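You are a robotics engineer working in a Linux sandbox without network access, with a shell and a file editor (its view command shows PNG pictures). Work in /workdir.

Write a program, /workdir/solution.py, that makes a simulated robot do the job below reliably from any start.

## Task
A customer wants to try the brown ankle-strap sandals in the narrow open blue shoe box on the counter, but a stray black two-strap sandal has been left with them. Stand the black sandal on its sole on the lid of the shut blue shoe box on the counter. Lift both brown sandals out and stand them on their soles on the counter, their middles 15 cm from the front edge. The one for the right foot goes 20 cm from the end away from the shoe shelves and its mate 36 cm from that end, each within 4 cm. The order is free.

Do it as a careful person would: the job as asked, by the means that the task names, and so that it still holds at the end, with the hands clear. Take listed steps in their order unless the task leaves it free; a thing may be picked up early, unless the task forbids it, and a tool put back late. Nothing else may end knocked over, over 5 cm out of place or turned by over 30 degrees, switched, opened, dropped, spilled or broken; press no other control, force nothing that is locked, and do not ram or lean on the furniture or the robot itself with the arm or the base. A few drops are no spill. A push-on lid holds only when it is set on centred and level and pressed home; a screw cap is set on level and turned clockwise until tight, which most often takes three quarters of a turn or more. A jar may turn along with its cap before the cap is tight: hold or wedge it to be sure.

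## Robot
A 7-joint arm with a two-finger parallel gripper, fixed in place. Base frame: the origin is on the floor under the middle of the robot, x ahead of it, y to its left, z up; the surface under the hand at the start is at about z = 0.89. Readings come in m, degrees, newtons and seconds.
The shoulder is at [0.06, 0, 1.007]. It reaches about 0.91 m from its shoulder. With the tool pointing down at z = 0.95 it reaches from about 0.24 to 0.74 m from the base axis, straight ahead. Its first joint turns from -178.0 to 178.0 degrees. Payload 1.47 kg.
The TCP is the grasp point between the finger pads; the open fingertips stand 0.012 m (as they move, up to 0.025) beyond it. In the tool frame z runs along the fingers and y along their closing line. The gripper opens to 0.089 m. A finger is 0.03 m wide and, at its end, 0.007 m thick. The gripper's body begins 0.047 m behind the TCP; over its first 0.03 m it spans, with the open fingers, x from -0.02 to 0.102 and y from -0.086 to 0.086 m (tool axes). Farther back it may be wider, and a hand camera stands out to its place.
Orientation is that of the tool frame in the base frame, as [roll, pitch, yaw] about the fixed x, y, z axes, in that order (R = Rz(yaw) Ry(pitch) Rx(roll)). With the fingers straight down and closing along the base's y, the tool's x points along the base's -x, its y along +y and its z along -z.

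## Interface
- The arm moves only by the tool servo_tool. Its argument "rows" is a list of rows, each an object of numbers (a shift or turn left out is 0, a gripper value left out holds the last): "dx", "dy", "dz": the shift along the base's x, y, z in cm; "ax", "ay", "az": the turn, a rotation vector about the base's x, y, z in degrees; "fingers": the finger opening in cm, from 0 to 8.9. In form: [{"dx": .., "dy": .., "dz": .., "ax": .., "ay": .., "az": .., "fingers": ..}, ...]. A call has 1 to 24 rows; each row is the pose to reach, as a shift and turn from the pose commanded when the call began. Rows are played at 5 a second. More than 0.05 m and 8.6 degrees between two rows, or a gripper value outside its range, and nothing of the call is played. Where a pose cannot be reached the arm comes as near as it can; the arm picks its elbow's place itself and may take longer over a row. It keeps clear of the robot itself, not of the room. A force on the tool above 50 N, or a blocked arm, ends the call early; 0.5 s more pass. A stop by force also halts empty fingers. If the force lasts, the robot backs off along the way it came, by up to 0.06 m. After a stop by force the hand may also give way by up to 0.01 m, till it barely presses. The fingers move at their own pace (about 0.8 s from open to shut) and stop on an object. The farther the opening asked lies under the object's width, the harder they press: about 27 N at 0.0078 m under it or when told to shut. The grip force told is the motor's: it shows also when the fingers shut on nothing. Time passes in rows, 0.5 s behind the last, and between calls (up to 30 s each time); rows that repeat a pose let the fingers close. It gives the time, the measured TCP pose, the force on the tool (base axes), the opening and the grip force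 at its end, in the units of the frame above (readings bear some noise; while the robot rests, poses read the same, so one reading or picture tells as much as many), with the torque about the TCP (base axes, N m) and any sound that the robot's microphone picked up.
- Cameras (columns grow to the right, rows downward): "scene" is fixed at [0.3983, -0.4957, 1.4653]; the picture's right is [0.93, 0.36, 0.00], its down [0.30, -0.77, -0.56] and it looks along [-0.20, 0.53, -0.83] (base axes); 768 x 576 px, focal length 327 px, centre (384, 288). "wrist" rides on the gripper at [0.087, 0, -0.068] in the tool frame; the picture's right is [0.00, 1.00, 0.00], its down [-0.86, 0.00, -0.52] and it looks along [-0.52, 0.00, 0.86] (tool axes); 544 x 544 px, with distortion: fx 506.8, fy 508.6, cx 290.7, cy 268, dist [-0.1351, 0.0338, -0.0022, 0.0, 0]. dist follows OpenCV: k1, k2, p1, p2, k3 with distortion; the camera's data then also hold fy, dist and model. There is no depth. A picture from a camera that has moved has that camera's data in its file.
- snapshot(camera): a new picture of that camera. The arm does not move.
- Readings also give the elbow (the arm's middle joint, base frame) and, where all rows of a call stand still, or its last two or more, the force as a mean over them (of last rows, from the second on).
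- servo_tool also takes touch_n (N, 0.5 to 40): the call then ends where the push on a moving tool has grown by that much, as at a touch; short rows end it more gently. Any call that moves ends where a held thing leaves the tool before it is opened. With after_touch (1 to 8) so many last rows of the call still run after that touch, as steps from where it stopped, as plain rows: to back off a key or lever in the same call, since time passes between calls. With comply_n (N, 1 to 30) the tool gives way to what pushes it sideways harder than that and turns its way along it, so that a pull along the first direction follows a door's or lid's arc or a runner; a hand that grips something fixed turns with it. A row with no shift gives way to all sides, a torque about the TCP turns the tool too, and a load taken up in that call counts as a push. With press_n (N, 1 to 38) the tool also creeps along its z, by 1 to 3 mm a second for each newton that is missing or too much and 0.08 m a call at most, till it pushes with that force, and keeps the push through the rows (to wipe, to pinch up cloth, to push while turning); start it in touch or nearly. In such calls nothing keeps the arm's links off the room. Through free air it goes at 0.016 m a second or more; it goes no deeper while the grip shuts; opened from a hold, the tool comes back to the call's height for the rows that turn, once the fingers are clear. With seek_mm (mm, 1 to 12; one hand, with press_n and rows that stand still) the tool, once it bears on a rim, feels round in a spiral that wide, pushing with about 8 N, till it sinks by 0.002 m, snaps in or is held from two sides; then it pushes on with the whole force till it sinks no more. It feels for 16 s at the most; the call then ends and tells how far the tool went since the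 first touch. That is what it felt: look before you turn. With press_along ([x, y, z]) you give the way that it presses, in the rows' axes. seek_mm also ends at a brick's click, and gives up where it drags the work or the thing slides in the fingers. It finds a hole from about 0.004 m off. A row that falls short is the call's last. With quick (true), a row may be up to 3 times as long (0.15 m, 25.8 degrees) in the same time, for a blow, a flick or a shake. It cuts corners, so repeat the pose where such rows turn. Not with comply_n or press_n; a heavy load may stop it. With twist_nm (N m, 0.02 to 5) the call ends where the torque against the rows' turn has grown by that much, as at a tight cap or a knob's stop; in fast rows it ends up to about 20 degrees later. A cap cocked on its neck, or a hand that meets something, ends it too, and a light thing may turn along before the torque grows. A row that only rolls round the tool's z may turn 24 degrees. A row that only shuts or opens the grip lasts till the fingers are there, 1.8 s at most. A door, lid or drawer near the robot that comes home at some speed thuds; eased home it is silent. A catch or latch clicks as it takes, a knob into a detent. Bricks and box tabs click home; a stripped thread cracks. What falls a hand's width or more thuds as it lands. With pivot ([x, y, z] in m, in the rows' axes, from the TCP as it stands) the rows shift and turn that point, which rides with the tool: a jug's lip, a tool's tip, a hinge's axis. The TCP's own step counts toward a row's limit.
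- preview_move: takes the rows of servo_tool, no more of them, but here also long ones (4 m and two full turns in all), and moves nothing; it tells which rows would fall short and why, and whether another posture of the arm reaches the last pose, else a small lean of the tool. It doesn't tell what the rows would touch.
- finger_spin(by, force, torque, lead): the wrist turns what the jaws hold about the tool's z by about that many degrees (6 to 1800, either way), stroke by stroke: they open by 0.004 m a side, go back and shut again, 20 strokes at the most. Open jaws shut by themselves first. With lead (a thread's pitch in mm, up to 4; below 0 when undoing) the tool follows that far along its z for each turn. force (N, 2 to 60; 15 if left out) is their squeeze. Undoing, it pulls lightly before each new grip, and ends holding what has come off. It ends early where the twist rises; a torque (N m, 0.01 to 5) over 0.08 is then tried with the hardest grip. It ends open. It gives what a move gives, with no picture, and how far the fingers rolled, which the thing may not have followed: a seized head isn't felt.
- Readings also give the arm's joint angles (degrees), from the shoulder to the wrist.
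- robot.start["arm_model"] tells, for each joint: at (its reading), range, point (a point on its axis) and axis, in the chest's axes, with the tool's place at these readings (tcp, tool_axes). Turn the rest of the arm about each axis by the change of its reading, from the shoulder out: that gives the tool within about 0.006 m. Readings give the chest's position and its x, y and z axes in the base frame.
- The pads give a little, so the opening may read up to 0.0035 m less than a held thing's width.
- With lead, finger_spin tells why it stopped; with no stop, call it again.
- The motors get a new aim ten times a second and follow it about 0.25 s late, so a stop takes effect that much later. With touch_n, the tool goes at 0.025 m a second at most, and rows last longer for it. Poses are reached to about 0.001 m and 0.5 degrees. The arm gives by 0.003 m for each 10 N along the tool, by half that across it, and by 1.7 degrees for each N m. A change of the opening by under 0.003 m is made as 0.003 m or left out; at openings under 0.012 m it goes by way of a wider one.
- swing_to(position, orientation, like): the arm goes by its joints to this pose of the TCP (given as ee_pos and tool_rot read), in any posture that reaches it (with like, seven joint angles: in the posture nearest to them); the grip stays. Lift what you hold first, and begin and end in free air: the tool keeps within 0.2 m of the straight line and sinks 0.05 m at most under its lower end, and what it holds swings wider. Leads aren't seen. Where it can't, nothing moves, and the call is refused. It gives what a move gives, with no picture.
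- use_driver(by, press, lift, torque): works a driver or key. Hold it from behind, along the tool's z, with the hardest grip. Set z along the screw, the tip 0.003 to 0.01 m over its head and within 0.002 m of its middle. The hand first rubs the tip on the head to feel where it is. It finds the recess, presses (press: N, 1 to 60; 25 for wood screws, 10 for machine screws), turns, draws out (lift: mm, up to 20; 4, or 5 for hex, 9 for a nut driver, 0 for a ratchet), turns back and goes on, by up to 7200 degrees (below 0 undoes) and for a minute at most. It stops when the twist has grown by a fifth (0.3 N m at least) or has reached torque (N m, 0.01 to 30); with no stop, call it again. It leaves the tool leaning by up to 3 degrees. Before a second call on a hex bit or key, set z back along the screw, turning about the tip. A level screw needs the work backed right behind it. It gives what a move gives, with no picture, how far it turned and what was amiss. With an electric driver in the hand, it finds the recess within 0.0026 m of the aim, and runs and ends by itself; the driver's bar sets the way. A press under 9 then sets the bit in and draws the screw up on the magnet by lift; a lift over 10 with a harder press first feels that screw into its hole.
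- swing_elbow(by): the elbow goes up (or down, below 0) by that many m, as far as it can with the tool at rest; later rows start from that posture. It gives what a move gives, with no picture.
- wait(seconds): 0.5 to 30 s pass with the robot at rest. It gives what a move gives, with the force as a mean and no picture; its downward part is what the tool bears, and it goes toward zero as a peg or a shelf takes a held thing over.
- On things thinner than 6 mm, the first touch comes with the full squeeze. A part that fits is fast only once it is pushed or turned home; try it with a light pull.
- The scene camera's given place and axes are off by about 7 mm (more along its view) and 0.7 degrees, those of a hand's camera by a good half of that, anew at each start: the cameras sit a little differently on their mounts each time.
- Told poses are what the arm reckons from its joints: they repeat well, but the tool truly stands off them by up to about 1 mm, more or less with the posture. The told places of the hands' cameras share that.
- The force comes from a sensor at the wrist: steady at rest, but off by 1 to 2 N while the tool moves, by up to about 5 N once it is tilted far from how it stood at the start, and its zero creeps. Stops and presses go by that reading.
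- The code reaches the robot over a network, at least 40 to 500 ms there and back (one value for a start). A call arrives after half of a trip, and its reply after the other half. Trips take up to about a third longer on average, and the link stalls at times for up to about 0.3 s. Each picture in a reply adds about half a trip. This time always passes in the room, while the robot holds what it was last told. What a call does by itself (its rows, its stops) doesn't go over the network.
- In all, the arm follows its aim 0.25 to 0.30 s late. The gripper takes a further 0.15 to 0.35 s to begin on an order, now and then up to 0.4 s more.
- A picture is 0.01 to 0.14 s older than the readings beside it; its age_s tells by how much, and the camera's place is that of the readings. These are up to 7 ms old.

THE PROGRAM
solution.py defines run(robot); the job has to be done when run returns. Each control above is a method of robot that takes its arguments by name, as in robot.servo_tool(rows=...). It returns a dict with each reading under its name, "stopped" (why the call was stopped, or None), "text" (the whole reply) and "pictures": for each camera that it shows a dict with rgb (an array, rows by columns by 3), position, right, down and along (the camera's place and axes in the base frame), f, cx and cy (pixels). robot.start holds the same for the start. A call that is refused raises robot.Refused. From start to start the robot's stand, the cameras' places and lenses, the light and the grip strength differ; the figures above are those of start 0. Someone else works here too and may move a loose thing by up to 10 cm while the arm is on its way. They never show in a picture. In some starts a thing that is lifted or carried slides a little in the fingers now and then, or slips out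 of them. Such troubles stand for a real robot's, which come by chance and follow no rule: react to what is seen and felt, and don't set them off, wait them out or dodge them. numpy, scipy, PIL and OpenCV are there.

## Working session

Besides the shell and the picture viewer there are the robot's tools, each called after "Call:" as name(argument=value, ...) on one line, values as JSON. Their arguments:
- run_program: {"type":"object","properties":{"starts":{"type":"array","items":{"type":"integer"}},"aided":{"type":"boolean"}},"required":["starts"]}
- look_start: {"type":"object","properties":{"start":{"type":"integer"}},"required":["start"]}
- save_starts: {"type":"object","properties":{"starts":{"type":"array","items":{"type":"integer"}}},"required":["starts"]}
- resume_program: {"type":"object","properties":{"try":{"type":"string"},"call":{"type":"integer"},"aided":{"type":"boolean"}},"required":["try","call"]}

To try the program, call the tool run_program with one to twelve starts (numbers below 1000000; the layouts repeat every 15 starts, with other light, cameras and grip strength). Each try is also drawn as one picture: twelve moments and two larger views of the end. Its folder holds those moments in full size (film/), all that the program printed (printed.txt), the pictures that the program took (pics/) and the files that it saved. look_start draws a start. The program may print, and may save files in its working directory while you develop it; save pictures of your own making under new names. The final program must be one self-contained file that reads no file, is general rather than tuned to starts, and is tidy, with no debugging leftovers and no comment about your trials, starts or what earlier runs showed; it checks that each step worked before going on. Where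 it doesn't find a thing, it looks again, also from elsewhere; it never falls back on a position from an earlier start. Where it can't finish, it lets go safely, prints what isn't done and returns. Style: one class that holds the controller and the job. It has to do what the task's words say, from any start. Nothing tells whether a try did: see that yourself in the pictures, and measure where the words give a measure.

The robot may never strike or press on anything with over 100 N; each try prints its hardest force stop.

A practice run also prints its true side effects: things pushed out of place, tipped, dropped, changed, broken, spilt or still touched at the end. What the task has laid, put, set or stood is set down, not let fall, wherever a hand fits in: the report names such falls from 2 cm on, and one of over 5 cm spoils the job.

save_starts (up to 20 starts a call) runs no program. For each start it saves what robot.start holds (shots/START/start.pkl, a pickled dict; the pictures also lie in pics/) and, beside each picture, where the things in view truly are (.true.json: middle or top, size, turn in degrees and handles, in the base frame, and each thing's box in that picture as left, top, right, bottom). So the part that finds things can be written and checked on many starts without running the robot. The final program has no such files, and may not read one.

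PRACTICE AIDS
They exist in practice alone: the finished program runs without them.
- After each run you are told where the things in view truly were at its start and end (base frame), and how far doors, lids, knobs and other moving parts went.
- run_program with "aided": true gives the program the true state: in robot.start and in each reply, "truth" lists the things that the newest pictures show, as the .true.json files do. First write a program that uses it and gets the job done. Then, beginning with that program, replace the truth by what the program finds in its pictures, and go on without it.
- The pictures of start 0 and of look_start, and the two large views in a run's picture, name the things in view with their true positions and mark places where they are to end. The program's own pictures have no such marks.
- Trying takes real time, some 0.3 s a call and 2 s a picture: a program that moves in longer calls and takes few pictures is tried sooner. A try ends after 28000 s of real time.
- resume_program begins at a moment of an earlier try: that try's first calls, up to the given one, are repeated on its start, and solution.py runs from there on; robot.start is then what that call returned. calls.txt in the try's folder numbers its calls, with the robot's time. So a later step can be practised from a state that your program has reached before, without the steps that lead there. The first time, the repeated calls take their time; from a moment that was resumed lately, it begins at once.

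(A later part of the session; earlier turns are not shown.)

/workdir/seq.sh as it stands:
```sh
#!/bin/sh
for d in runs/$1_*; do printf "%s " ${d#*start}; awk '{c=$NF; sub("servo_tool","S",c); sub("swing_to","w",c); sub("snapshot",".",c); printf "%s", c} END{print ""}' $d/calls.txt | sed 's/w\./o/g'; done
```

Call:
run_program(starts=[46,47,48,49,50,51,52,53,54,55,56,57])

```text
start 46: the program ran to its end; ended at 197 s after 113 calls; force stops 0; side effects: none; picture: runs/022_start46/film.png
truly, at the start (base frame, m): black two-strap sandal middle [0.51, -0.283, 1.016], turned -135.0 degrees; 168 by 300 mm shoe box lid middle [0.679, -0.113, 0.974], turned -135.0 degrees; walnut ankle-strap sandal middle [0.48, -0.313, 0.931], turned 135.0 degrees; walnut ankle-strap sandal middle [0.539, -0.254, 0.931], turned 135.0 degrees; harbour sandal box middle [0.509, -0.283, 0.94], turned -135.0 degrees; old sale sticker middle [0.578, -0.06, 0.988], turned -125.0 degrees
truly, at the end (base frame, m): black two-strap sandal middle [0.679, -0.116, 1.014], turned 135.0 degrees; 168 by 300 mm shoe box lid middle [0.679, -0.113, 0.974], turned -135.0 degrees; walnut ankle-strap sandal middle [0.309, -0.422, 0.916], turned 133.0 degrees; walnut ankle-strap sandal middle [0.188, -0.547, 0.916], turned 137.0 degrees; crepe suede brush middle [0.456, -0.534, 0.905], turned -51.0 degrees; new hold card middle [0.4, -0.626, 0.89], turned -131.0 degrees; foam applicator middle [0.52, -0.47, 0.903]; harbour sandal box middle [0.509, -0.283, 0.94], turned -135.0 degrees; dust cloth middle [0.255, -0.742, 0.893], its own corners [[0.247, -0.657, 0.891], [0.242, -0.66, 0.893], [0.244, -0.663, 0.894], [0.25, -0.662, 0.896]], 27% lying open
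truly, parts that move: scanner trigger slides from 0 (shut) to 5 (open) mm: -0 at the start, -0 to -0 on the way, -0 at the end
Done: the black sandal on the lid of the shut box
Done: the right brown sandal on the counter
Done: the left brown sandal on the counter

start 47: the program ran to its end; ended at 188 s after 113 calls; force stops 0; side effects: none; picture: runs/022_start47/film.png
truly, at the start (base frame, m): black two-strap sandal middle [0.58, -0.283, 1.016], turned -135.0 degrees; 168 by 300 mm shoe box lid middle [0.75, -0.113, 0.974], turned -135.0 degrees; walnut ankle-strap sandal middle [0.551, -0.313, 0.931], turned 135.0 degrees; stock counter top [1.004, -0.141, 0.89], turned -135.0 degrees; walnut ankle-strap sandal middle [0.61, -0.254, 0.931], turned 135.0 degrees; harbour sandal box middle [0.58, -0.283, 0.94], turned -135.0 degrees
truly, at the end (base frame, m): black two-strap sandal middle [0.749, -0.111, 1.014], turned 135.0 degrees; 168 by 300 mm shoe box lid middle [0.75, -0.113, 0.974], turned -135.0 degrees; walnut ankle-strap sandal middle [0.382, -0.419, 0.916], turned 135.0 degrees; stock counter top [1.004, -0.141, 0.89], turned -135.0 degrees; walnut ankle-strap sandal middle [0.26, -0.544, 0.916], turned 136.0 degrees; crepe suede brush middle [0.528, -0.535, 0.905], turned -51.0 degrees; new hold card middle [0.47, -0.626, 0.89], turned -131.0 degrees; foam applicator middle [0.591, -0.47, 0.903]; harbour sandal box middle [0.578, -0.286, 0.94], turned -135.0 degrees; dust cloth middle [0.325, -0.742, 0.893], its own corners [[0.317, -0.657, 0.891], [0.313, -0.66, 0.893], [0.315, -0.663, 0.894], [0.321, -0.662, 0.896]], 27% lying open; VOID stamp middle [0.658, -0.587, 0.929], turned -130.0 degrees
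truly, parts that move: printer power switch turns from -12 (shut) to 12 (open) degrees: 12 at the start, 12 to 12 on the way, 12 at the end; print key slides from 0 (shut) to 3 (open) mm: -0 at the start, -0 to -0 on the way, -0 at the end; markdown dial turns from -45 (shut) to 45 (open) degrees: -45 at the start, -45 to -45 on the way, -45 at the end; clear key slides from 0 (shut) to 3 (open) mm: -0 at the start, -0 to -0 on the way, -0 at the end; scanner trigger slides from 0 (shut) to 5 (open) mm: -0 at the start, -0 to -0 on the way, -0 at the end
Done: the black sandal on the lid of the shut box
Done: the right brown sandal on the counter
Done: the left brown sandal on the counter

start 48: the program ran to its end; ended at 216 s after 113 calls; force stops 0; side effects: none; picture: runs/022_start48/film.png
truly, at the start (base frame, m): black two-strap sandal middle [0.474, -0.247, 1.016], turned -135.0 degrees; 168 by 300 mm shoe box lid middle [0.643, -0.078, 0.974], turned -135.0 degrees; walnut ankle-strap sandal middle [0.445, -0.277, 0.931], turned 135.0 degrees; stock counter top [0.898, -0.106, 0.89], turned -135.0 degrees; walnut ankle-strap sandal middle [0.504, -0.219, 0.931], turned 135.0 degrees; old sale sticker middle [0.543, -0.025, 0.988], turned -125.0 degrees; harbour sandal box middle [0.474, -0.247, 0.94], turned -135.0 degrees; fern sandal box middle [0.643, -0.078, 0.938], turned -135.0 degrees
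truly, at the end (base frame, m): black two-strap sandal middle [0.646, -0.076, 1.014], turned -45.0 degrees; 168 by 300 mm shoe box lid middle [0.644, -0.078, 0.974], turned -135.0 degrees; walnut ankle-strap sandal middle [0.271, -0.385, 0.916], turned 133.0 degrees; stock counter top [0.898, -0.106, 0.89], turned -135.0 degrees; walnut ankle-strap sandal middle [0.157, -0.507, 0.916], turned 134.0 degrees; crepe suede brush middle [0.421, -0.498, 0.905], turned -51.0 degrees; new hold card middle [0.364, -0.59, 0.89], turned -131.0 degrees; foam applicator middle [0.484, -0.435, 0.903]; harbour sandal box middle [0.474, -0.248, 0.94], turned -135.0 degrees; dust cloth middle [0.219, -0.707, 0.893], its own corners [[0.211, -0.622, 0.891], [0.207, -0.625, 0.893], [0.209, -0.627, 0.894], [0.215, -0.626, 0.896]], 27% lying open; VOID stamp middle [0.552, -0.551, 0.929], turned -130.0 degrees
truly, parts that move: printer power switch turns from -12 (shut) to 12 (open) degrees: 12 at the start, 12 to 12 on the way, 12 at the end; print key slides from 0 (shut) to 3 (open) mm: -0 at the start, -0 to -0 on the way, -0 at the end; clear key slides from 0 (shut) to 3 (open) mm: -0 at the start, -0 to -0 on the way, -0 at the end; markdown dial turns from -45 (shut) to 45 (open) degrees: -45 at the start, -45 to -45 on the way, -45 at the end
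Done: the black sandal on the lid of the shut box
Done: the right brown sandal on the counter
Done: the left brown sandal on the counter

start 49: the program ran to its end; ended at 189 s after 116 calls; force stops 0; side effects: none; picture: runs/022_start49/film.png
truly, at the start (base frame, m): black two-strap sandal middle [0.51, -0.283, 1.016], turned -135.0 degrees; 168 by 300 mm shoe box lid middle [0.679, -0.113, 0.974], turned -135.0 degrees; walnut ankle-strap sandal middle [0.48, -0.313, 0.931], turned 135.0 degrees; stock counter top [0.933, -0.141, 0.89], turned -135.0 degrees; walnut ankle-strap sandal middle [0.539, -0.254, 0.931], turned 135.0 degrees; harbour sandal box middle [0.509, -0.283, 0.94], turned -135.0 degrees; old sale sticker middle [0.578, -0.06, 0.988], turned -125.0 degrees
truly, at the end (base frame, m): black two-strap sandal middle [0.681, -0.111, 1.014], turned 136.0 degrees; 168 by 300 mm shoe box lid middle [0.679, -0.113, 0.974], turned -135.0 degrees; walnut ankle-strap sandal middle [0.309, -0.423, 0.916], turned 138.0 degrees; stock counter top [0.933, -0.141, 0.89], turned -135.0 degrees; walnut ankle-strap sandal middle [0.192, -0.546, 0.916], turned 135.0 degrees; crepe suede brush middle [0.459, -0.536, 0.905], turned -51.0 degrees; new hold card middle [0.4, -0.626, 0.89], turned -131.0 degrees; foam applicator middle [0.52, -0.47, 0.903]; harbour sandal box middle [0.508, -0.286, 0.94], turned -135.0 degrees; dust cloth middle [0.255, -0.742, 0.893], its own corners [[0.246, -0.657, 0.891], [0.242, -0.661, 0.893], [0.244, -0.663, 0.894], [0.25, -0.662, 0.896]], 27% lying open
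truly, parts that move: printer power switch turns from -12 (shut) to 12 (open) degrees: 12 at the start, 12 to 12 on the way, 12 at the end; print key slides from 0 (shut) to 3 (open) mm: -0 at the start, -0 to -0 on the way, -0 at the end; scanner trigger slides from 0 (shut) to 5 (open) mm: -0 at the start, -0 to -0 on the way, -0 at the end
Done: the black sandal on the lid of the shut box
Done: the right brown sandal on the counter
Done: the left brown sandal on the counter

start 50: the program ran to its end; ended at 194 s after 113 calls; force stops 0; side effects: none; picture: runs/022_start50/film.png
truly, at the start (base frame, m): black two-strap sandal middle [0.58, -0.283, 1.016], turned -135.0 degrees; 168 by 300 mm shoe box lid middle [0.75, -0.113, 0.974], turned -135.0 degrees; walnut ankle-strap sandal middle [0.551, -0.313, 0.931], turned 135.0 degrees; stock counter top [1.004, -0.141, 0.89], turned -135.0 degrees; walnut ankle-strap sandal middle [0.61, -0.254, 0.931], turned 135.0 degrees; harbour sandal box middle [0.58, -0.283, 0.94], turned -135.0 degrees; old sale sticker middle [0.649, -0.06, 0.988], turned -125.0 degrees
truly, at the end (base frame, m): black two-strap sandal middle [0.747, -0.111, 1.014], turned 136.0 degrees; 168 by 300 mm shoe box lid middle [0.75, -0.113, 0.974], turned -135.0 degrees; walnut ankle-strap sandal middle [0.377, -0.413, 0.916], turned 132.0 degrees; stock counter top [1.004, -0.141, 0.89], turned -135.0 degrees; walnut ankle-strap sandal middle [0.254, -0.545, 0.916], turned 135.0 degrees; crepe suede brush middle [0.527, -0.534, 0.905], turned -51.0 degrees; new hold card middle [0.47, -0.626, 0.89], turned -131.0 degrees; harbour sandal box middle [0.579, -0.282, 0.94], turned -135.0 degrees;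 dust cloth middle [0.325, -0.742, 0.893], its own corners [[0.317, -0.657, 0.891], [0.313, -0.66, 0.893], [0.315, -0.663, 0.894], [0.321, -0.662, 0.896]], 27% lying open; top care unit drawer middle [0.411, -0.51, 0.761], slid to 0.0 (shut 0.0, open 0.465); VOID stamp middle [0.658, -0.587, 0.929], turned -130.0 degrees
truly, parts that move: top care unit drawer slides from 0 (shut) to 465 (open) mm: 0 at the start, 0 to 0 on the way, 0 at the end; print key slides from 0 (shut) to 3 (open) mm: -0 at the start, -0 to -0 on the way, -0 at the end; clear key slides from 0 (shut) to 3 (open) mm: -0 at the start, -0 to -0 on the way, -0 at the end; markdown dial turns from -45 (shut) to 45 (open) degrees: -45 at the start, -45 to -45 on the way, -45 at the end; printer power switch turns from -12 (shut) to 12 (open) degrees: 12 at the start, 12 to 12 on the way, 12 at the end; printer lid turns from 0 (shut) to 100 (open) degrees: -0 at the start, -0 to -0 on the way, -0 at the end; scanner trigger slides from 0 (shut) to 5 (open) mm: -0 at the start, -0 to -0 on the way, -0 at the end; second care unit drawer slides from 0 (shut) to 465 (open) mm: 0 at the start, 0 to 0 on the way, 0 at the end
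Done: the black sandal on the lid of the shut box
Done: the right brown sandal on the counter
Done: the left brown sandal on the counter

start 51: the program ran to its end; ended at 202 s after 113 calls; force stops 0; side effects: none; picture: runs/022_start51/film.png
truly, at the start (base frame, m): black two-strap sandal middle [0.474, -0.247, 1.016], turned -135.0 degrees; 168 by 300 mm shoe box lid middle [0.643, -0.078, 0.974], turned -135.0 degrees; walnut ankle-strap sandal middle [0.445, -0.277, 0.931], turned 135.0 degrees; stock counter top [0.898, -0.106, 0.89], turned -135.0 degrees; walnut ankle-strap sandal middle [0.504, -0.219, 0.931], turned 135.0 degrees; harbour sandal box middle [0.474, -0.247, 0.94], turned -135.0 degrees; old sale sticker middle [0.543, -0.025, 0.988], turned -125.0 degrees; foam applicator middle [0.484, -0.435, 0.903]; crepe suede brush middle [0.421, -0.498, 0.905], turned -51.0 degrees
truly, at the end (base frame, m): black two-strap sandal middle [0.648, -0.08, 1.014], turned -46.0 degrees; 168 by 300 mm shoe box lid middle [0.643, -0.078, 0.974], turned -135.0 degrees; walnut ankle-strap sandal middle [0.271, -0.386, 0.916], turned 135.0 degrees; stock counter top [0.898, -0.106, 0.89], turned -135.0 degrees; walnut ankle-strap sandal middle [0.154, -0.514, 0.916], turned 136.0 degrees; crepe suede brush middle [0.421, -0.498, 0.905], turned -51.0 degrees; new hold card middle [0.364, -0.59, 0.89], turned -131.0 degrees; foam applicator middle [0.484, -0.435, 0.903]; harbour sandal box middle [0.475, -0.25, 0.94], turned -135.0 degrees; dust cloth middle [0.219, -0.707, 0.893], its own corners [[0.211, -0.622, 0.891], [0.207, -0.625, 0.893], [0.209, -0.627, 0.894], [0.215, -0.626, 0.896]], 27% lying open
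truly, parts that move: top care unit drawer slides from 0 (shut) to 465 (open) mm: 0 at the start, 0 to 0 on the way, 0 at the end
Done: the black sandal on the lid of the shut box
Done: the right brown sandal on the counter
Done: the left brown sandal on the counter

start 52: the program ran to its end; ended at 210 s after 130 calls; force stops 0; side effects: none; picture: runs/022_start52/film.png
truly, at the start (base frame, m): black two-strap sandal middle [0.51, -0.283, 1.016], turned -135.0 degrees; 168 by 300 mm shoe box lid middle [0.679, -0.113, 0.974], turned -135.0 degrees; walnut ankle-strap sandal middle [0.48, -0.313, 0.931], turned 135.0 degrees; stock counter top [0.933, -0.141, 0.89], turned -135.0 degrees; walnut ankle-strap sandal middle [0.539, -0.254, 0.931], turned 135.0 degrees; harbour sandal box middle [0.509, -0.283, 0.94], turned -135.0 degrees; old sale sticker middle [0.578, -0.06, 0.988], turned -125.0 degrees; foam applicator middle [0.52, -0.47, 0.903]; fern sandal box middle [0.679, -0.113, 0.938], turned -135.0 degrees; crepe suede brush middle [0.456, -0.534, 0.905], turned -51.0 degrees
truly, at the end (base frame, m): black two-strap sandal middle [0.684, -0.116, 1.014], turned -45.0 degrees; 168 by 300 mm shoe box lid middle [0.679, -0.113, 0.974], turned -135.0 degrees; walnut ankle-strap sandal middle [0.306, -0.424, 0.916], turned 136.0 degrees; stock counter top [0.933, -0.141, 0.89], turned -135.0 degrees; walnut ankle-strap sandal middle [0.193, -0.549, 0.916], turned 135.0 degrees; crepe suede brush middle [0.456, -0.534, 0.905], turned -51.0 degrees; new hold card middle [0.4, -0.626, 0.89], turned -131.0 degrees; foam applicator middle [0.52, -0.47, 0.903]; harbour sandal box middle [0.511, -0.286, 0.94], turned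 -135.0 degrees; dust cloth middle [0.255, -0.742, 0.893], its own corners [[0.247, -0.657, 0.891], [0.242, -0.66, 0.893], [0.244, -0.663, 0.894], [0.25, -0.662, 0.896]], 27% lying open; top care unit drawer middle [0.341, -0.51, 0.761], slid to 0.0 (shut 0.0, open 0.465); VOID stamp middle [0.587, -0.587, 0.929], turned -130.0 degrees
truly, parts that move: top care unit drawer slides from 0 (shut) to 465 (open) mm: 0 at the start, 0 to 0 on the way, 0 at the end; print key slides from 0 (shut) to 3 (open) mm: -0 at the start, -0 to -0 on the way, -0 at the end; clear key slides from 0 (shut) to 3 (open) mm: -0 at the start, -0 to -0 on the way, -0 at the end; markdown dial turns from -45 (shut) to 45 (open) degrees: -45 at the start, -45 to -45 on the way, -45 at the end; printer lid turns from 0 (shut) to 100 (open) degrees: -0 at the start, -0 to -0 on the way, -0 at the end; printer power switch turns from -12 (shut) to 12 (open) degrees: 12 at the start, 12 to 12 on the way, 12 at the end; second care unit drawer slides from 0 (shut) to 465 (open) mm: 0 at the start, 0 to 0 on the way, 0 at the end
Done: the black sandal on the lid of the shut box
Done: the right brown sandal on the counter
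Done: the left brown sandal on the counter

start 53: the program ran to its end; ended at 181 s after 113 calls; force stops 0; side effects: none; picture: runs/022_start53/film.png
truly, at the start (base frame, m): black two-strap sandal middle [0.58, -0.283, 1.016], turned -135.0 degrees; 168 by 300 mm shoe box lid middle [0.75, -0.113, 0.974], turned -135.0 degrees; walnut ankle-strap sandal middle [0.551, -0.313, 0.931], turned 135.0 degrees; stock counter top [1.004, -0.141, 0.89], turned -135.0 degrees; walnut ankle-strap sandal middle [0.61, -0.254, 0.931], turned 135.0 degrees; old sale sticker middle [0.649, -0.06, 0.988], turned -125.0 degrees
truly, at the end (base frame, m): black two-strap sandal middle [0.749, -0.11, 1.014], turned 136.0 degrees; 168 by 300 mm shoe box lid middle [0.75, -0.113, 0.974], turned -135.0 degrees; walnut ankle-strap sandal middle [0.38, -0.419, 0.916], turned 133.0 degrees; stock counter top [1.004, -0.141, 0.89], turned -135.0 degrees; walnut ankle-strap sandal middle [0.257, -0.544, 0.916], turned 137.0 degrees; crepe suede brush middle [0.527, -0.534, 0.905], turned -51.0 degrees; new hold card middle [0.47, -0.626, 0.89], turned -131.0 degrees; foam applicator middle [0.591, -0.47, 0.903]; harbour sandal box middle [0.579, -0.282, 0.94], turned -135.0 degrees; dust cloth middle [0.325, -0.742, 0.893], its own corners [[0.317, -0.657, 0.891], [0.313, -0.66, 0.893], [0.315, -0.663, 0.894], [0.321, -0.662, 0.896]], 27% lying open; VOID stamp middle [0.658, -0.587, 0.929], turned -130.0 degrees
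truly, parts that move: top care unit drawer slides from 0 (shut) to 465 (open) mm: 0 at the start, 0 to 0 on the way, 0 at the end; printer power switch turns from -12 (shut) to 12 (open) degrees: 12 at the start, 12 to 12 on the way, 12 at the end; print key slides from 0 (shut) to 3 (open) mm: -0 at the start, -0 to -0 on the way, -0 at the end; markdown dial turns from -45 (shut) to 45 (open) degrees: -45 at the start, -45 to -45 on the way, -45 at the end; clear key slides from 0 (shut) to 3 (open) mm: -0 at the start, -0 to -0 on the way, -0 at the end; parcel scale tare button slides from 0 (shut) to 2 (open) mm: -0 at the start, -0 to -0 on the way, -0 at the end
Done: the black sandal on the lid of the shut box
Done: the right brown sandal on the counter
Done: the left brown sandal on the counter

start 54: the program ran to its end; ended at 204 s after 113 calls; force stops 0; side effects: none; picture: runs/022_start54/film.png
truly, at the start (base frame, m): black two-strap sandal middle [0.474, -0.247, 1.016], turned -135.0 degrees; 168 by 300 mm shoe box lid middle [0.643, -0.078, 0.974], turned -135.0 degrees; walnut ankle-strap sandal middle [0.445, -0.277, 0.931], turned 135.0 degrees; stock counter top [0.898, -0.106, 0.89], turned -135.0 degrees; walnut ankle-strap sandal middle [0.504, -0.219, 0.931], turned 135.0 degrees; old sale sticker middle [0.543, -0.025, 0.988], turned -125.0 degrees; harbour sandal box middle [0.474, -0.247, 0.94], turned -135.0 degrees; fern sandal box middle [0.643, -0.078, 0.938], turned -135.0 degrees
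truly, at the end (base frame, m): black two-strap sandal middle [0.643, -0.074, 1.014], turned 136.0 degrees; 168 by 300 mm shoe box lid middle [0.643, -0.078, 0.974], turned -135.0 degrees; walnut ankle-strap sandal middle [0.27, -0.381, 0.916], turned 135.0 degrees; stock counter top [0.898, -0.106, 0.89], turned -135.0 degrees; walnut ankle-strap sandal middle [0.155, -0.508, 0.916], turned 137.0 degrees; crepe suede brush middle [0.421, -0.498, 0.905], turned -51.0 degrees; new hold card middle [0.364, -0.59, 0.89], turned -131.0 degrees; foam applicator middle [0.484, -0.435, 0.903]; harbour sandal box middle [0.474, -0.247, 0.94], turned -135.0 degrees; dust cloth middle [0.219, -0.707, 0.893], its own corners [[0.211, -0.622, 0.891], [0.207, -0.625, 0.893], [0.209, -0.627, 0.894], [0.215, -0.626, 0.896]], 27% lying open
truly, parts that move: printer power switch turns from -12 (shut) to 12 (open) degrees: 12 at the start, 12 to 12 on the way, 12 at the end; print key slides from 0 (shut) to 3 (open) mm: -0 at the start, -0 to -0 on the way, -0 at the end
Done: the black sandal on the lid of the shut box
Done: the right brown sandal on the counter
Done: the left brown sandal on the counter

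start 55: the program ran to its end; ended at 193 s after 113 calls; force stops 0; side effects: none; picture: runs/022_start55/film.png
truly, at the start (base frame, m): black two-strap sandal middle [0.51, -0.283, 1.016], turned -135.0 degrees; 168 by 300 mm shoe box lid middle [0.679, -0.113, 0.974], turned -135.0 degrees; walnut ankle-strap sandal middle [0.48, -0.313, 0.931], turned 135.0 degrees; stock counter top [0.933, -0.141, 0.89], turned -135.0 degrees; walnut ankle-strap sandal middle [0.539, -0.254, 0.931], turned 135.0 degrees; old sale sticker middle [0.578, -0.06, 0.988], turned -125.0 degrees; harbour sandal box middle [0.509, -0.283, 0.94], turned -135.0 degrees
truly, at the end (base frame, m): black two-strap sandal middle [0.678, -0.117, 1.014], turned 136.0 degrees; 168 by 300 mm shoe box lid middle [0.679, -0.113, 0.974], turned -135.0 degrees; walnut ankle-strap sandal middle [0.306, -0.421, 0.916], turned 131.0 degrees; stock counter top [0.933, -0.141, 0.89], turned -135.0 degrees; walnut ankle-strap sandal middle [0.182, -0.545, 0.916], turned 136.0 degrees; crepe suede brush middle [0.456, -0.534, 0.905], turned -51.0 degrees; new hold card middle [0.4, -0.626, 0.89], turned -131.0 degrees; foam applicator middle [0.52, -0.47, 0.903]; harbour sandal box middle [0.508, -0.283, 0.94], turned -135.0 degrees; dust cloth middle [0.255, -0.742, 0.893], its own corners [[0.247, -0.657, 0.891], [0.242, -0.66, 0.893], [0.244, -0.663, 0.894], [0.25, -0.662, 0.896]], 27% lying open
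truly, parts that move: scanner trigger slides from 0 (shut) to 5 (open) mm: -0 at the start, -0 to -0 on the way, -0 at the end; printer power switch turns from -12 (shut) to 12 (open) degrees: 12 at the start, 12 to 12 on the way, 12 at the end; print key slides from 0 (shut) to 3 (open) mm: -0 at the start, -0 to -0 on the way, -0 at the end
Done: the black sandal on the lid of the shut box
Done: the right brown sandal on the counter
Done: the left brown sandal on the counter

start 56: the program ran to its end; ended at 197 s after 113 calls; force stops 0; side effects: none; picture: runs/022_start56/film.png
truly, at the start (base frame, m): black two-strap sandal middle [0.58, -0.283, 1.016], turned -135.0 degrees; 168 by 300 mm shoe box lid middle [0.75, -0.113, 0.974], turned -135.0 degrees; walnut ankle-strap sandal middle [0.551, -0.313, 0.931], turned 135.0 degrees; stock counter top [1.004, -0.141, 0.89], turned -135.0 degrees; walnut ankle-strap sandal middle [0.61, -0.254, 0.931], turned 135.0 degrees; old sale sticker middle [0.649, -0.06, 0.988], turned -125.0 degrees
truly, at the end (base frame, m): black two-strap sandal middle [0.751, -0.111, 1.014], turned 136.0 degrees; 168 by 300 mm shoe box lid middle [0.75, -0.113, 0.974], turned -135.0 degrees; walnut ankle-strap sandal middle [0.374, -0.42, 0.916], turned 134.0 degrees; stock counter top [1.004, -0.141, 0.89], turned -135.0 degrees; walnut ankle-strap sandal middle [0.263, -0.546, 0.916], turned 136.0 degrees; crepe suede brush middle [0.527, -0.534, 0.905], turned -51.0 degrees; new hold card middle [0.47, -0.626, 0.89], turned -131.0 degrees; foam applicator middle [0.591, -0.47, 0.903]; harbour sandal box middle [0.581, -0.285, 0.94], turned -135.0 degrees; dust cloth middle [0.325,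 -0.742, 0.893], its own corners [[0.317, -0.657, 0.891], [0.313, -0.66, 0.893], [0.315, -0.663, 0.894], [0.321, -0.662, 0.896]], 27% lying open; VOID stamp middle [0.658, -0.587, 0.929], turned -130.0 degrees
truly, parts that move: top care unit drawer slides from 0 (shut) to 465 (open) mm: 0 at the start, 0 to 0 on the way, 0 at the end; printer power switch turns from -12 (shut) to 12 (open) degrees: 12 at the start, 12 to 12 on the way, 12 at the end; print key slides from 0 (shut) to 3 (open) mm: -0 at the start, -0 to -0 on the way, -0 at the end; clear key slides from 0 (shut) to 3 (open) mm: -0 at the start, -0 to -0 on the way, -0 at the end; markdown dial turns from -45 (shut) to 45 (open) degrees: -45 at the start, -45 to -45 on the way, -45 at the end; scanner trigger slides from 0 (shut) to 5 (open) mm: -0 at the start, -0 to -0 on the way, -0 at the end
Done: the black sandal on the lid of the shut box
Done: the right brown sandal on the counter
Done: the left brown sandal on the counter

start 57: the program ran to its end; ended at 213 s after 113 calls; force stops 0; side effects: none; picture: runs/022_start57/film.png
truly, at the start (base frame, m): black two-strap sandal middle [0.51, -0.283, 1.016], turned -135.0 degrees; 168 by 300 mm shoe box lid middle [0.679, -0.113, 0.974], turned -135.0 degrees; walnut ankle-strap sandal middle [0.48, -0.313, 0.931], turned 135.0 degrees; stock counter top [0.933, -0.141, 0.89], turned -135.0 degrees; walnut ankle-strap sandal middle [0.539, -0.254, 0.931], turned 135.0 degrees; harbour sandal box middle [0.509, -0.283, 0.94], turned -135.0 degrees; old sale sticker middle [0.578, -0.06, 0.988], turned -125.0 degrees; foam applicator middle [0.52, -0.47, 0.903]; crepe suede brush middle [0.456, -0.534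, 0.905], turned -51.0 degrees; fern sandal box middle [0.679, -0.113, 0.938], turned -135.0 degrees; new hold card middle [0.4, -0.626, 0.89], turned -131.0 degrees
truly, at the end (base frame, m): black two-strap sandal middle [0.678, -0.113, 1.014], turned 135.0 degrees; 168 by 300 mm shoe box lid middle [0.679, -0.113, 0.974], turned -135.0 degrees; walnut ankle-strap sandal middle [0.305, -0.422, 0.916], turned 134.0 degrees; stock counter top [0.933, -0.141, 0.89], turned -135.0 degrees; walnut ankle-strap sandal middle [0.186, -0.553, 0.916], turned 135.0 degrees; crepe suede brush middle [0.456, -0.534, 0.905], turned -51.0 degrees; new hold card middle [0.4, -0.626, 0.89], turned -131.0 degrees; foam applicator middle [0.52, -0.47, 0.903]; harbour sandal box middle [0.51, -0.284, 0.94], turned -135.0 degrees; dust cloth middle [0.255, -0.742, 0.893], its own corners [[0.247, -0.657, 0.891], [0.242, -0.66, 0.893], [0.244, -0.663, 0.894], [0.25, -0.662, 0.896]], 27% lying open; top care unit drawer middle [0.341, -0.51, 0.761], slid to 0.0 (shut 0.0, open 0.465); VOID stamp middle [0.587, -0.587, 0.929], turned -130.0 degrees
truly, parts that move: print key slides from 0 (shut) to 3 (open) mm: -0 at the start, -0 to -0 on the way, -0 at the end; top care unit drawer slides from 0 (shut) to 465 (open) mm: 0 at the start, 0 to 0 on the way, 0 at the end; clear key slides from 0 (shut) to 3 (open) mm: -0 at the start, -0 to -0 on the way, -0 at the end; markdown dial turns from -45 (shut) to 45 (open) degrees: -45 at the start, -45 to -45 on the way, -45 at the end; printer lid turns from 0 (shut) to 100 (open) degrees: -0 at the start, -0 to -0 on the way, -0 at the end; scanner trigger slides from 0 (shut) to 5 (open) mm: -0 at the start, -0 to -0 on the way, -0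 at the end; printer power switch turns from -12 (shut) to 12 (open) degrees: 12 at the start, 12 to 12 on the way, 12 at the end; second care unit drawer slides from 0 (shut) to 465 (open) mm: 0 at the start, 0 to 0 on the way, 0 at the end
Done: the black sandal on the lid of the shut box
Done: the right brown sandal on the counter
Done: the left brown sandal on the counter
```

```bash
cd /workdir; ./seq.sh 022; ls runs/022_start52/pics/*wrist.png | xargs -n1 basename | cut -c1-3 | tr '\n' ' '; echo; ls runs/022_start49/pics/*wrist.png | xargs -n1 basename | cut -c1-3 | tr '\n' ' '
```

```text
46 oooooooooooowS.S.SS.S.S.SSSoooooowS.S.SS.S.S.SSSSoooooowS.S.SS.S.S.SSSSooooooooo
47 oooooooooooowS.S.SS.S.S.SSSoooooowS.S.SS.S.S.SSSSoooooowS.S.SS.S.S.SSSSooooooooo
48 oooooooooooowS.S.SS.S.S.SSSoooooowS.S.SS.S.S.SSSSoooooowS.S.SS.S.S.SSSSooooooooo
49 oooooooooooowS.S.SS.S.S.SSSoooooowS.S.SS.S.S.SSSSoooooowS.S.SS.S..S.S.SSSSooooooooo
50 oooooooooooowS.S.SS.S.S.SSSoooooowS.S.SS.S.S.SSSSoooooowS.S.SS.S.S.SSSSooooooooo
51 oooooooooooowS.S.SS.S.S.SSSoooooowS.S.SS.S.S.SSSSoooooowS.S.SS.S.S.SSSSooooooooo
52 oooooooooooowS.S.SS.S.S.SSSoooooowS.S.SS.SSSooowS.S.SS.S.S.SSSSoooooowS.S.SS.S.S.SSSSooooooooo
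53 oooooooooooowS.S.SS.S.S.SSSoooooowS.S.SS.S.S.SSSSoooooowS.S.SS.S.S.SSSSooooooooo
54 oooooooooooowS.S.SS.S.S.SSSoooooowS.S.SS.S.S.SSSSoooooowS.S.SS.S.S.SSSSooooooooo
55 oooooooooooowS.S.SS.S.S.SSSoooooowS.S.SS.S.S.SSSSoooooowS.S.SS.S.S.SSSSooooooooo
56 oooooooooooowS.S.SS.S.S.SSSoooooowS.S.SS.S.S.SSSSoooooowS.S.SS.S.S.SSSSooooooooo
57 oooooooooooowS.S.SS.S.S.SSSoooooowS.S.SS.S.S.SSSSoooooowS.S.SS.S.S.SSSSooooooooo
000 002 004 007 009 011 014 017 019 021 024 026 028 032 035 038 041 043 049 052 054 057 059 061 065 068 072 078 081 083 087 090 093 095 098 105 107 109 112 114 116 120 122 126 128 131 137 140 142 144 146 149 151 153 156 
000 002 005 007 009 012 014 017 019 021 024 026 029 032 035 039 042 044 050 053 055 058 060 062 066 069 072 075 077 084 087 089 092 094 096 100 102 106 108 109 112 114 121 123 126 128 130 132 135 137 139 
```

View /workdir/runs/022_start52/film.png

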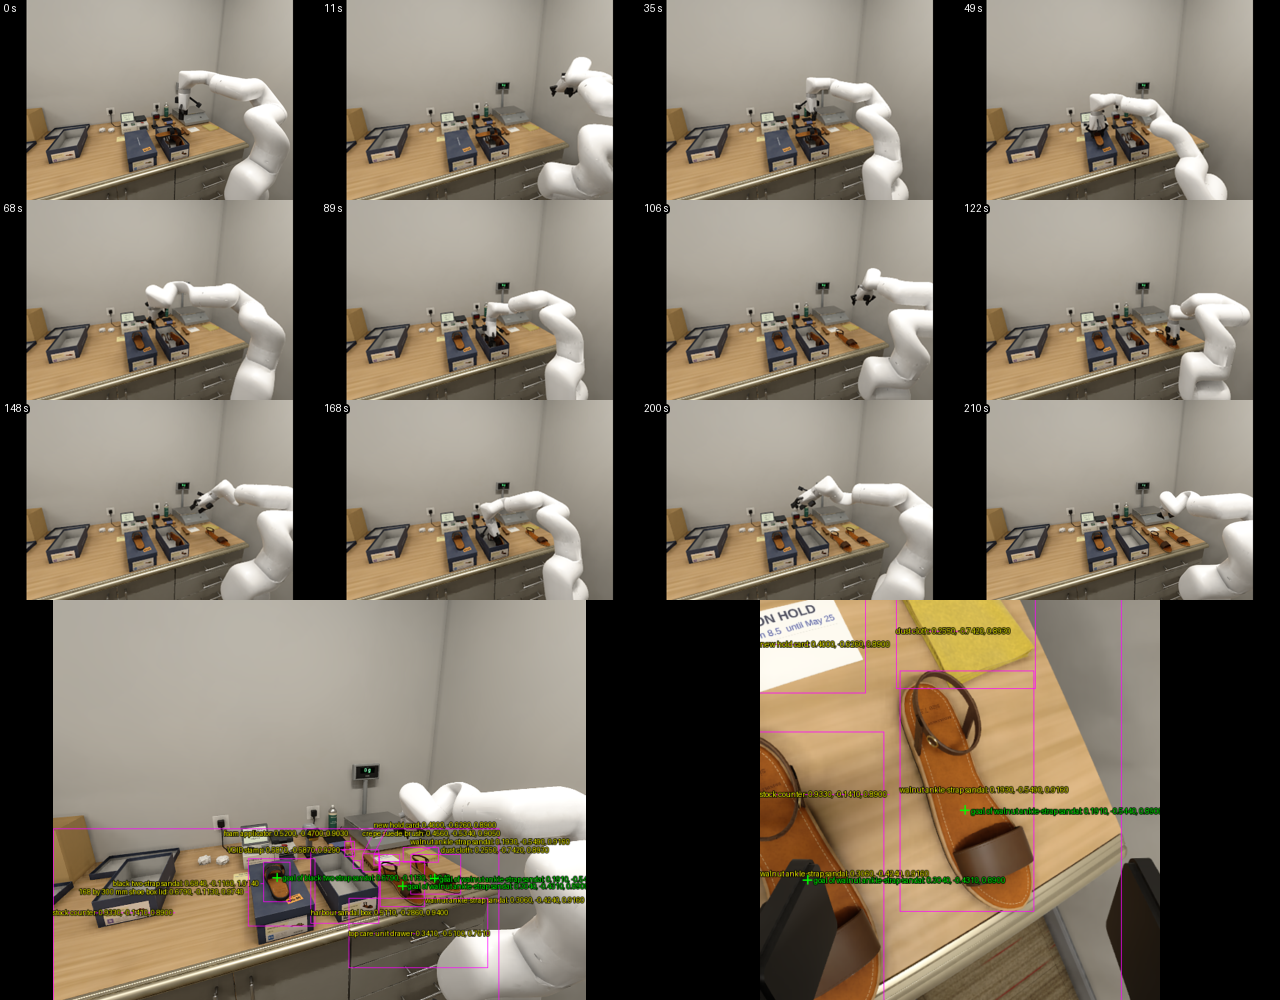

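```bash
cd /workdir; python3 - <<'E'
import cv2,numpy as np
a=[cv2.imread(f'runs/022_start52/pics/{n}_wrist.png') for n in ('072','081','087')]
b=[cv2.imread(f'runs/022_start49/pics/{n}_wrist.png') for n in ('106','108','112')]
cv2.imwrite('v/a.jpg',cv2.resize(np.vstack([np.hstack(a),np.hstack(b)]),None,fx=.6,fy=.6))
E
sed -n 56,64p runs/022_start52/calls.txt | tr '\n' ';'
```

```text
56 88.7 s snapshot;57 90.8 s servo_tool;58 93.8 s servo_tool;59 93.8 s snapshot;60 97.9 s servo_tool;61 99.5 s servo_tool;62 101.3 s servo_tool;63 104.5 s swing_to;64 104.5 s snapshot;
```

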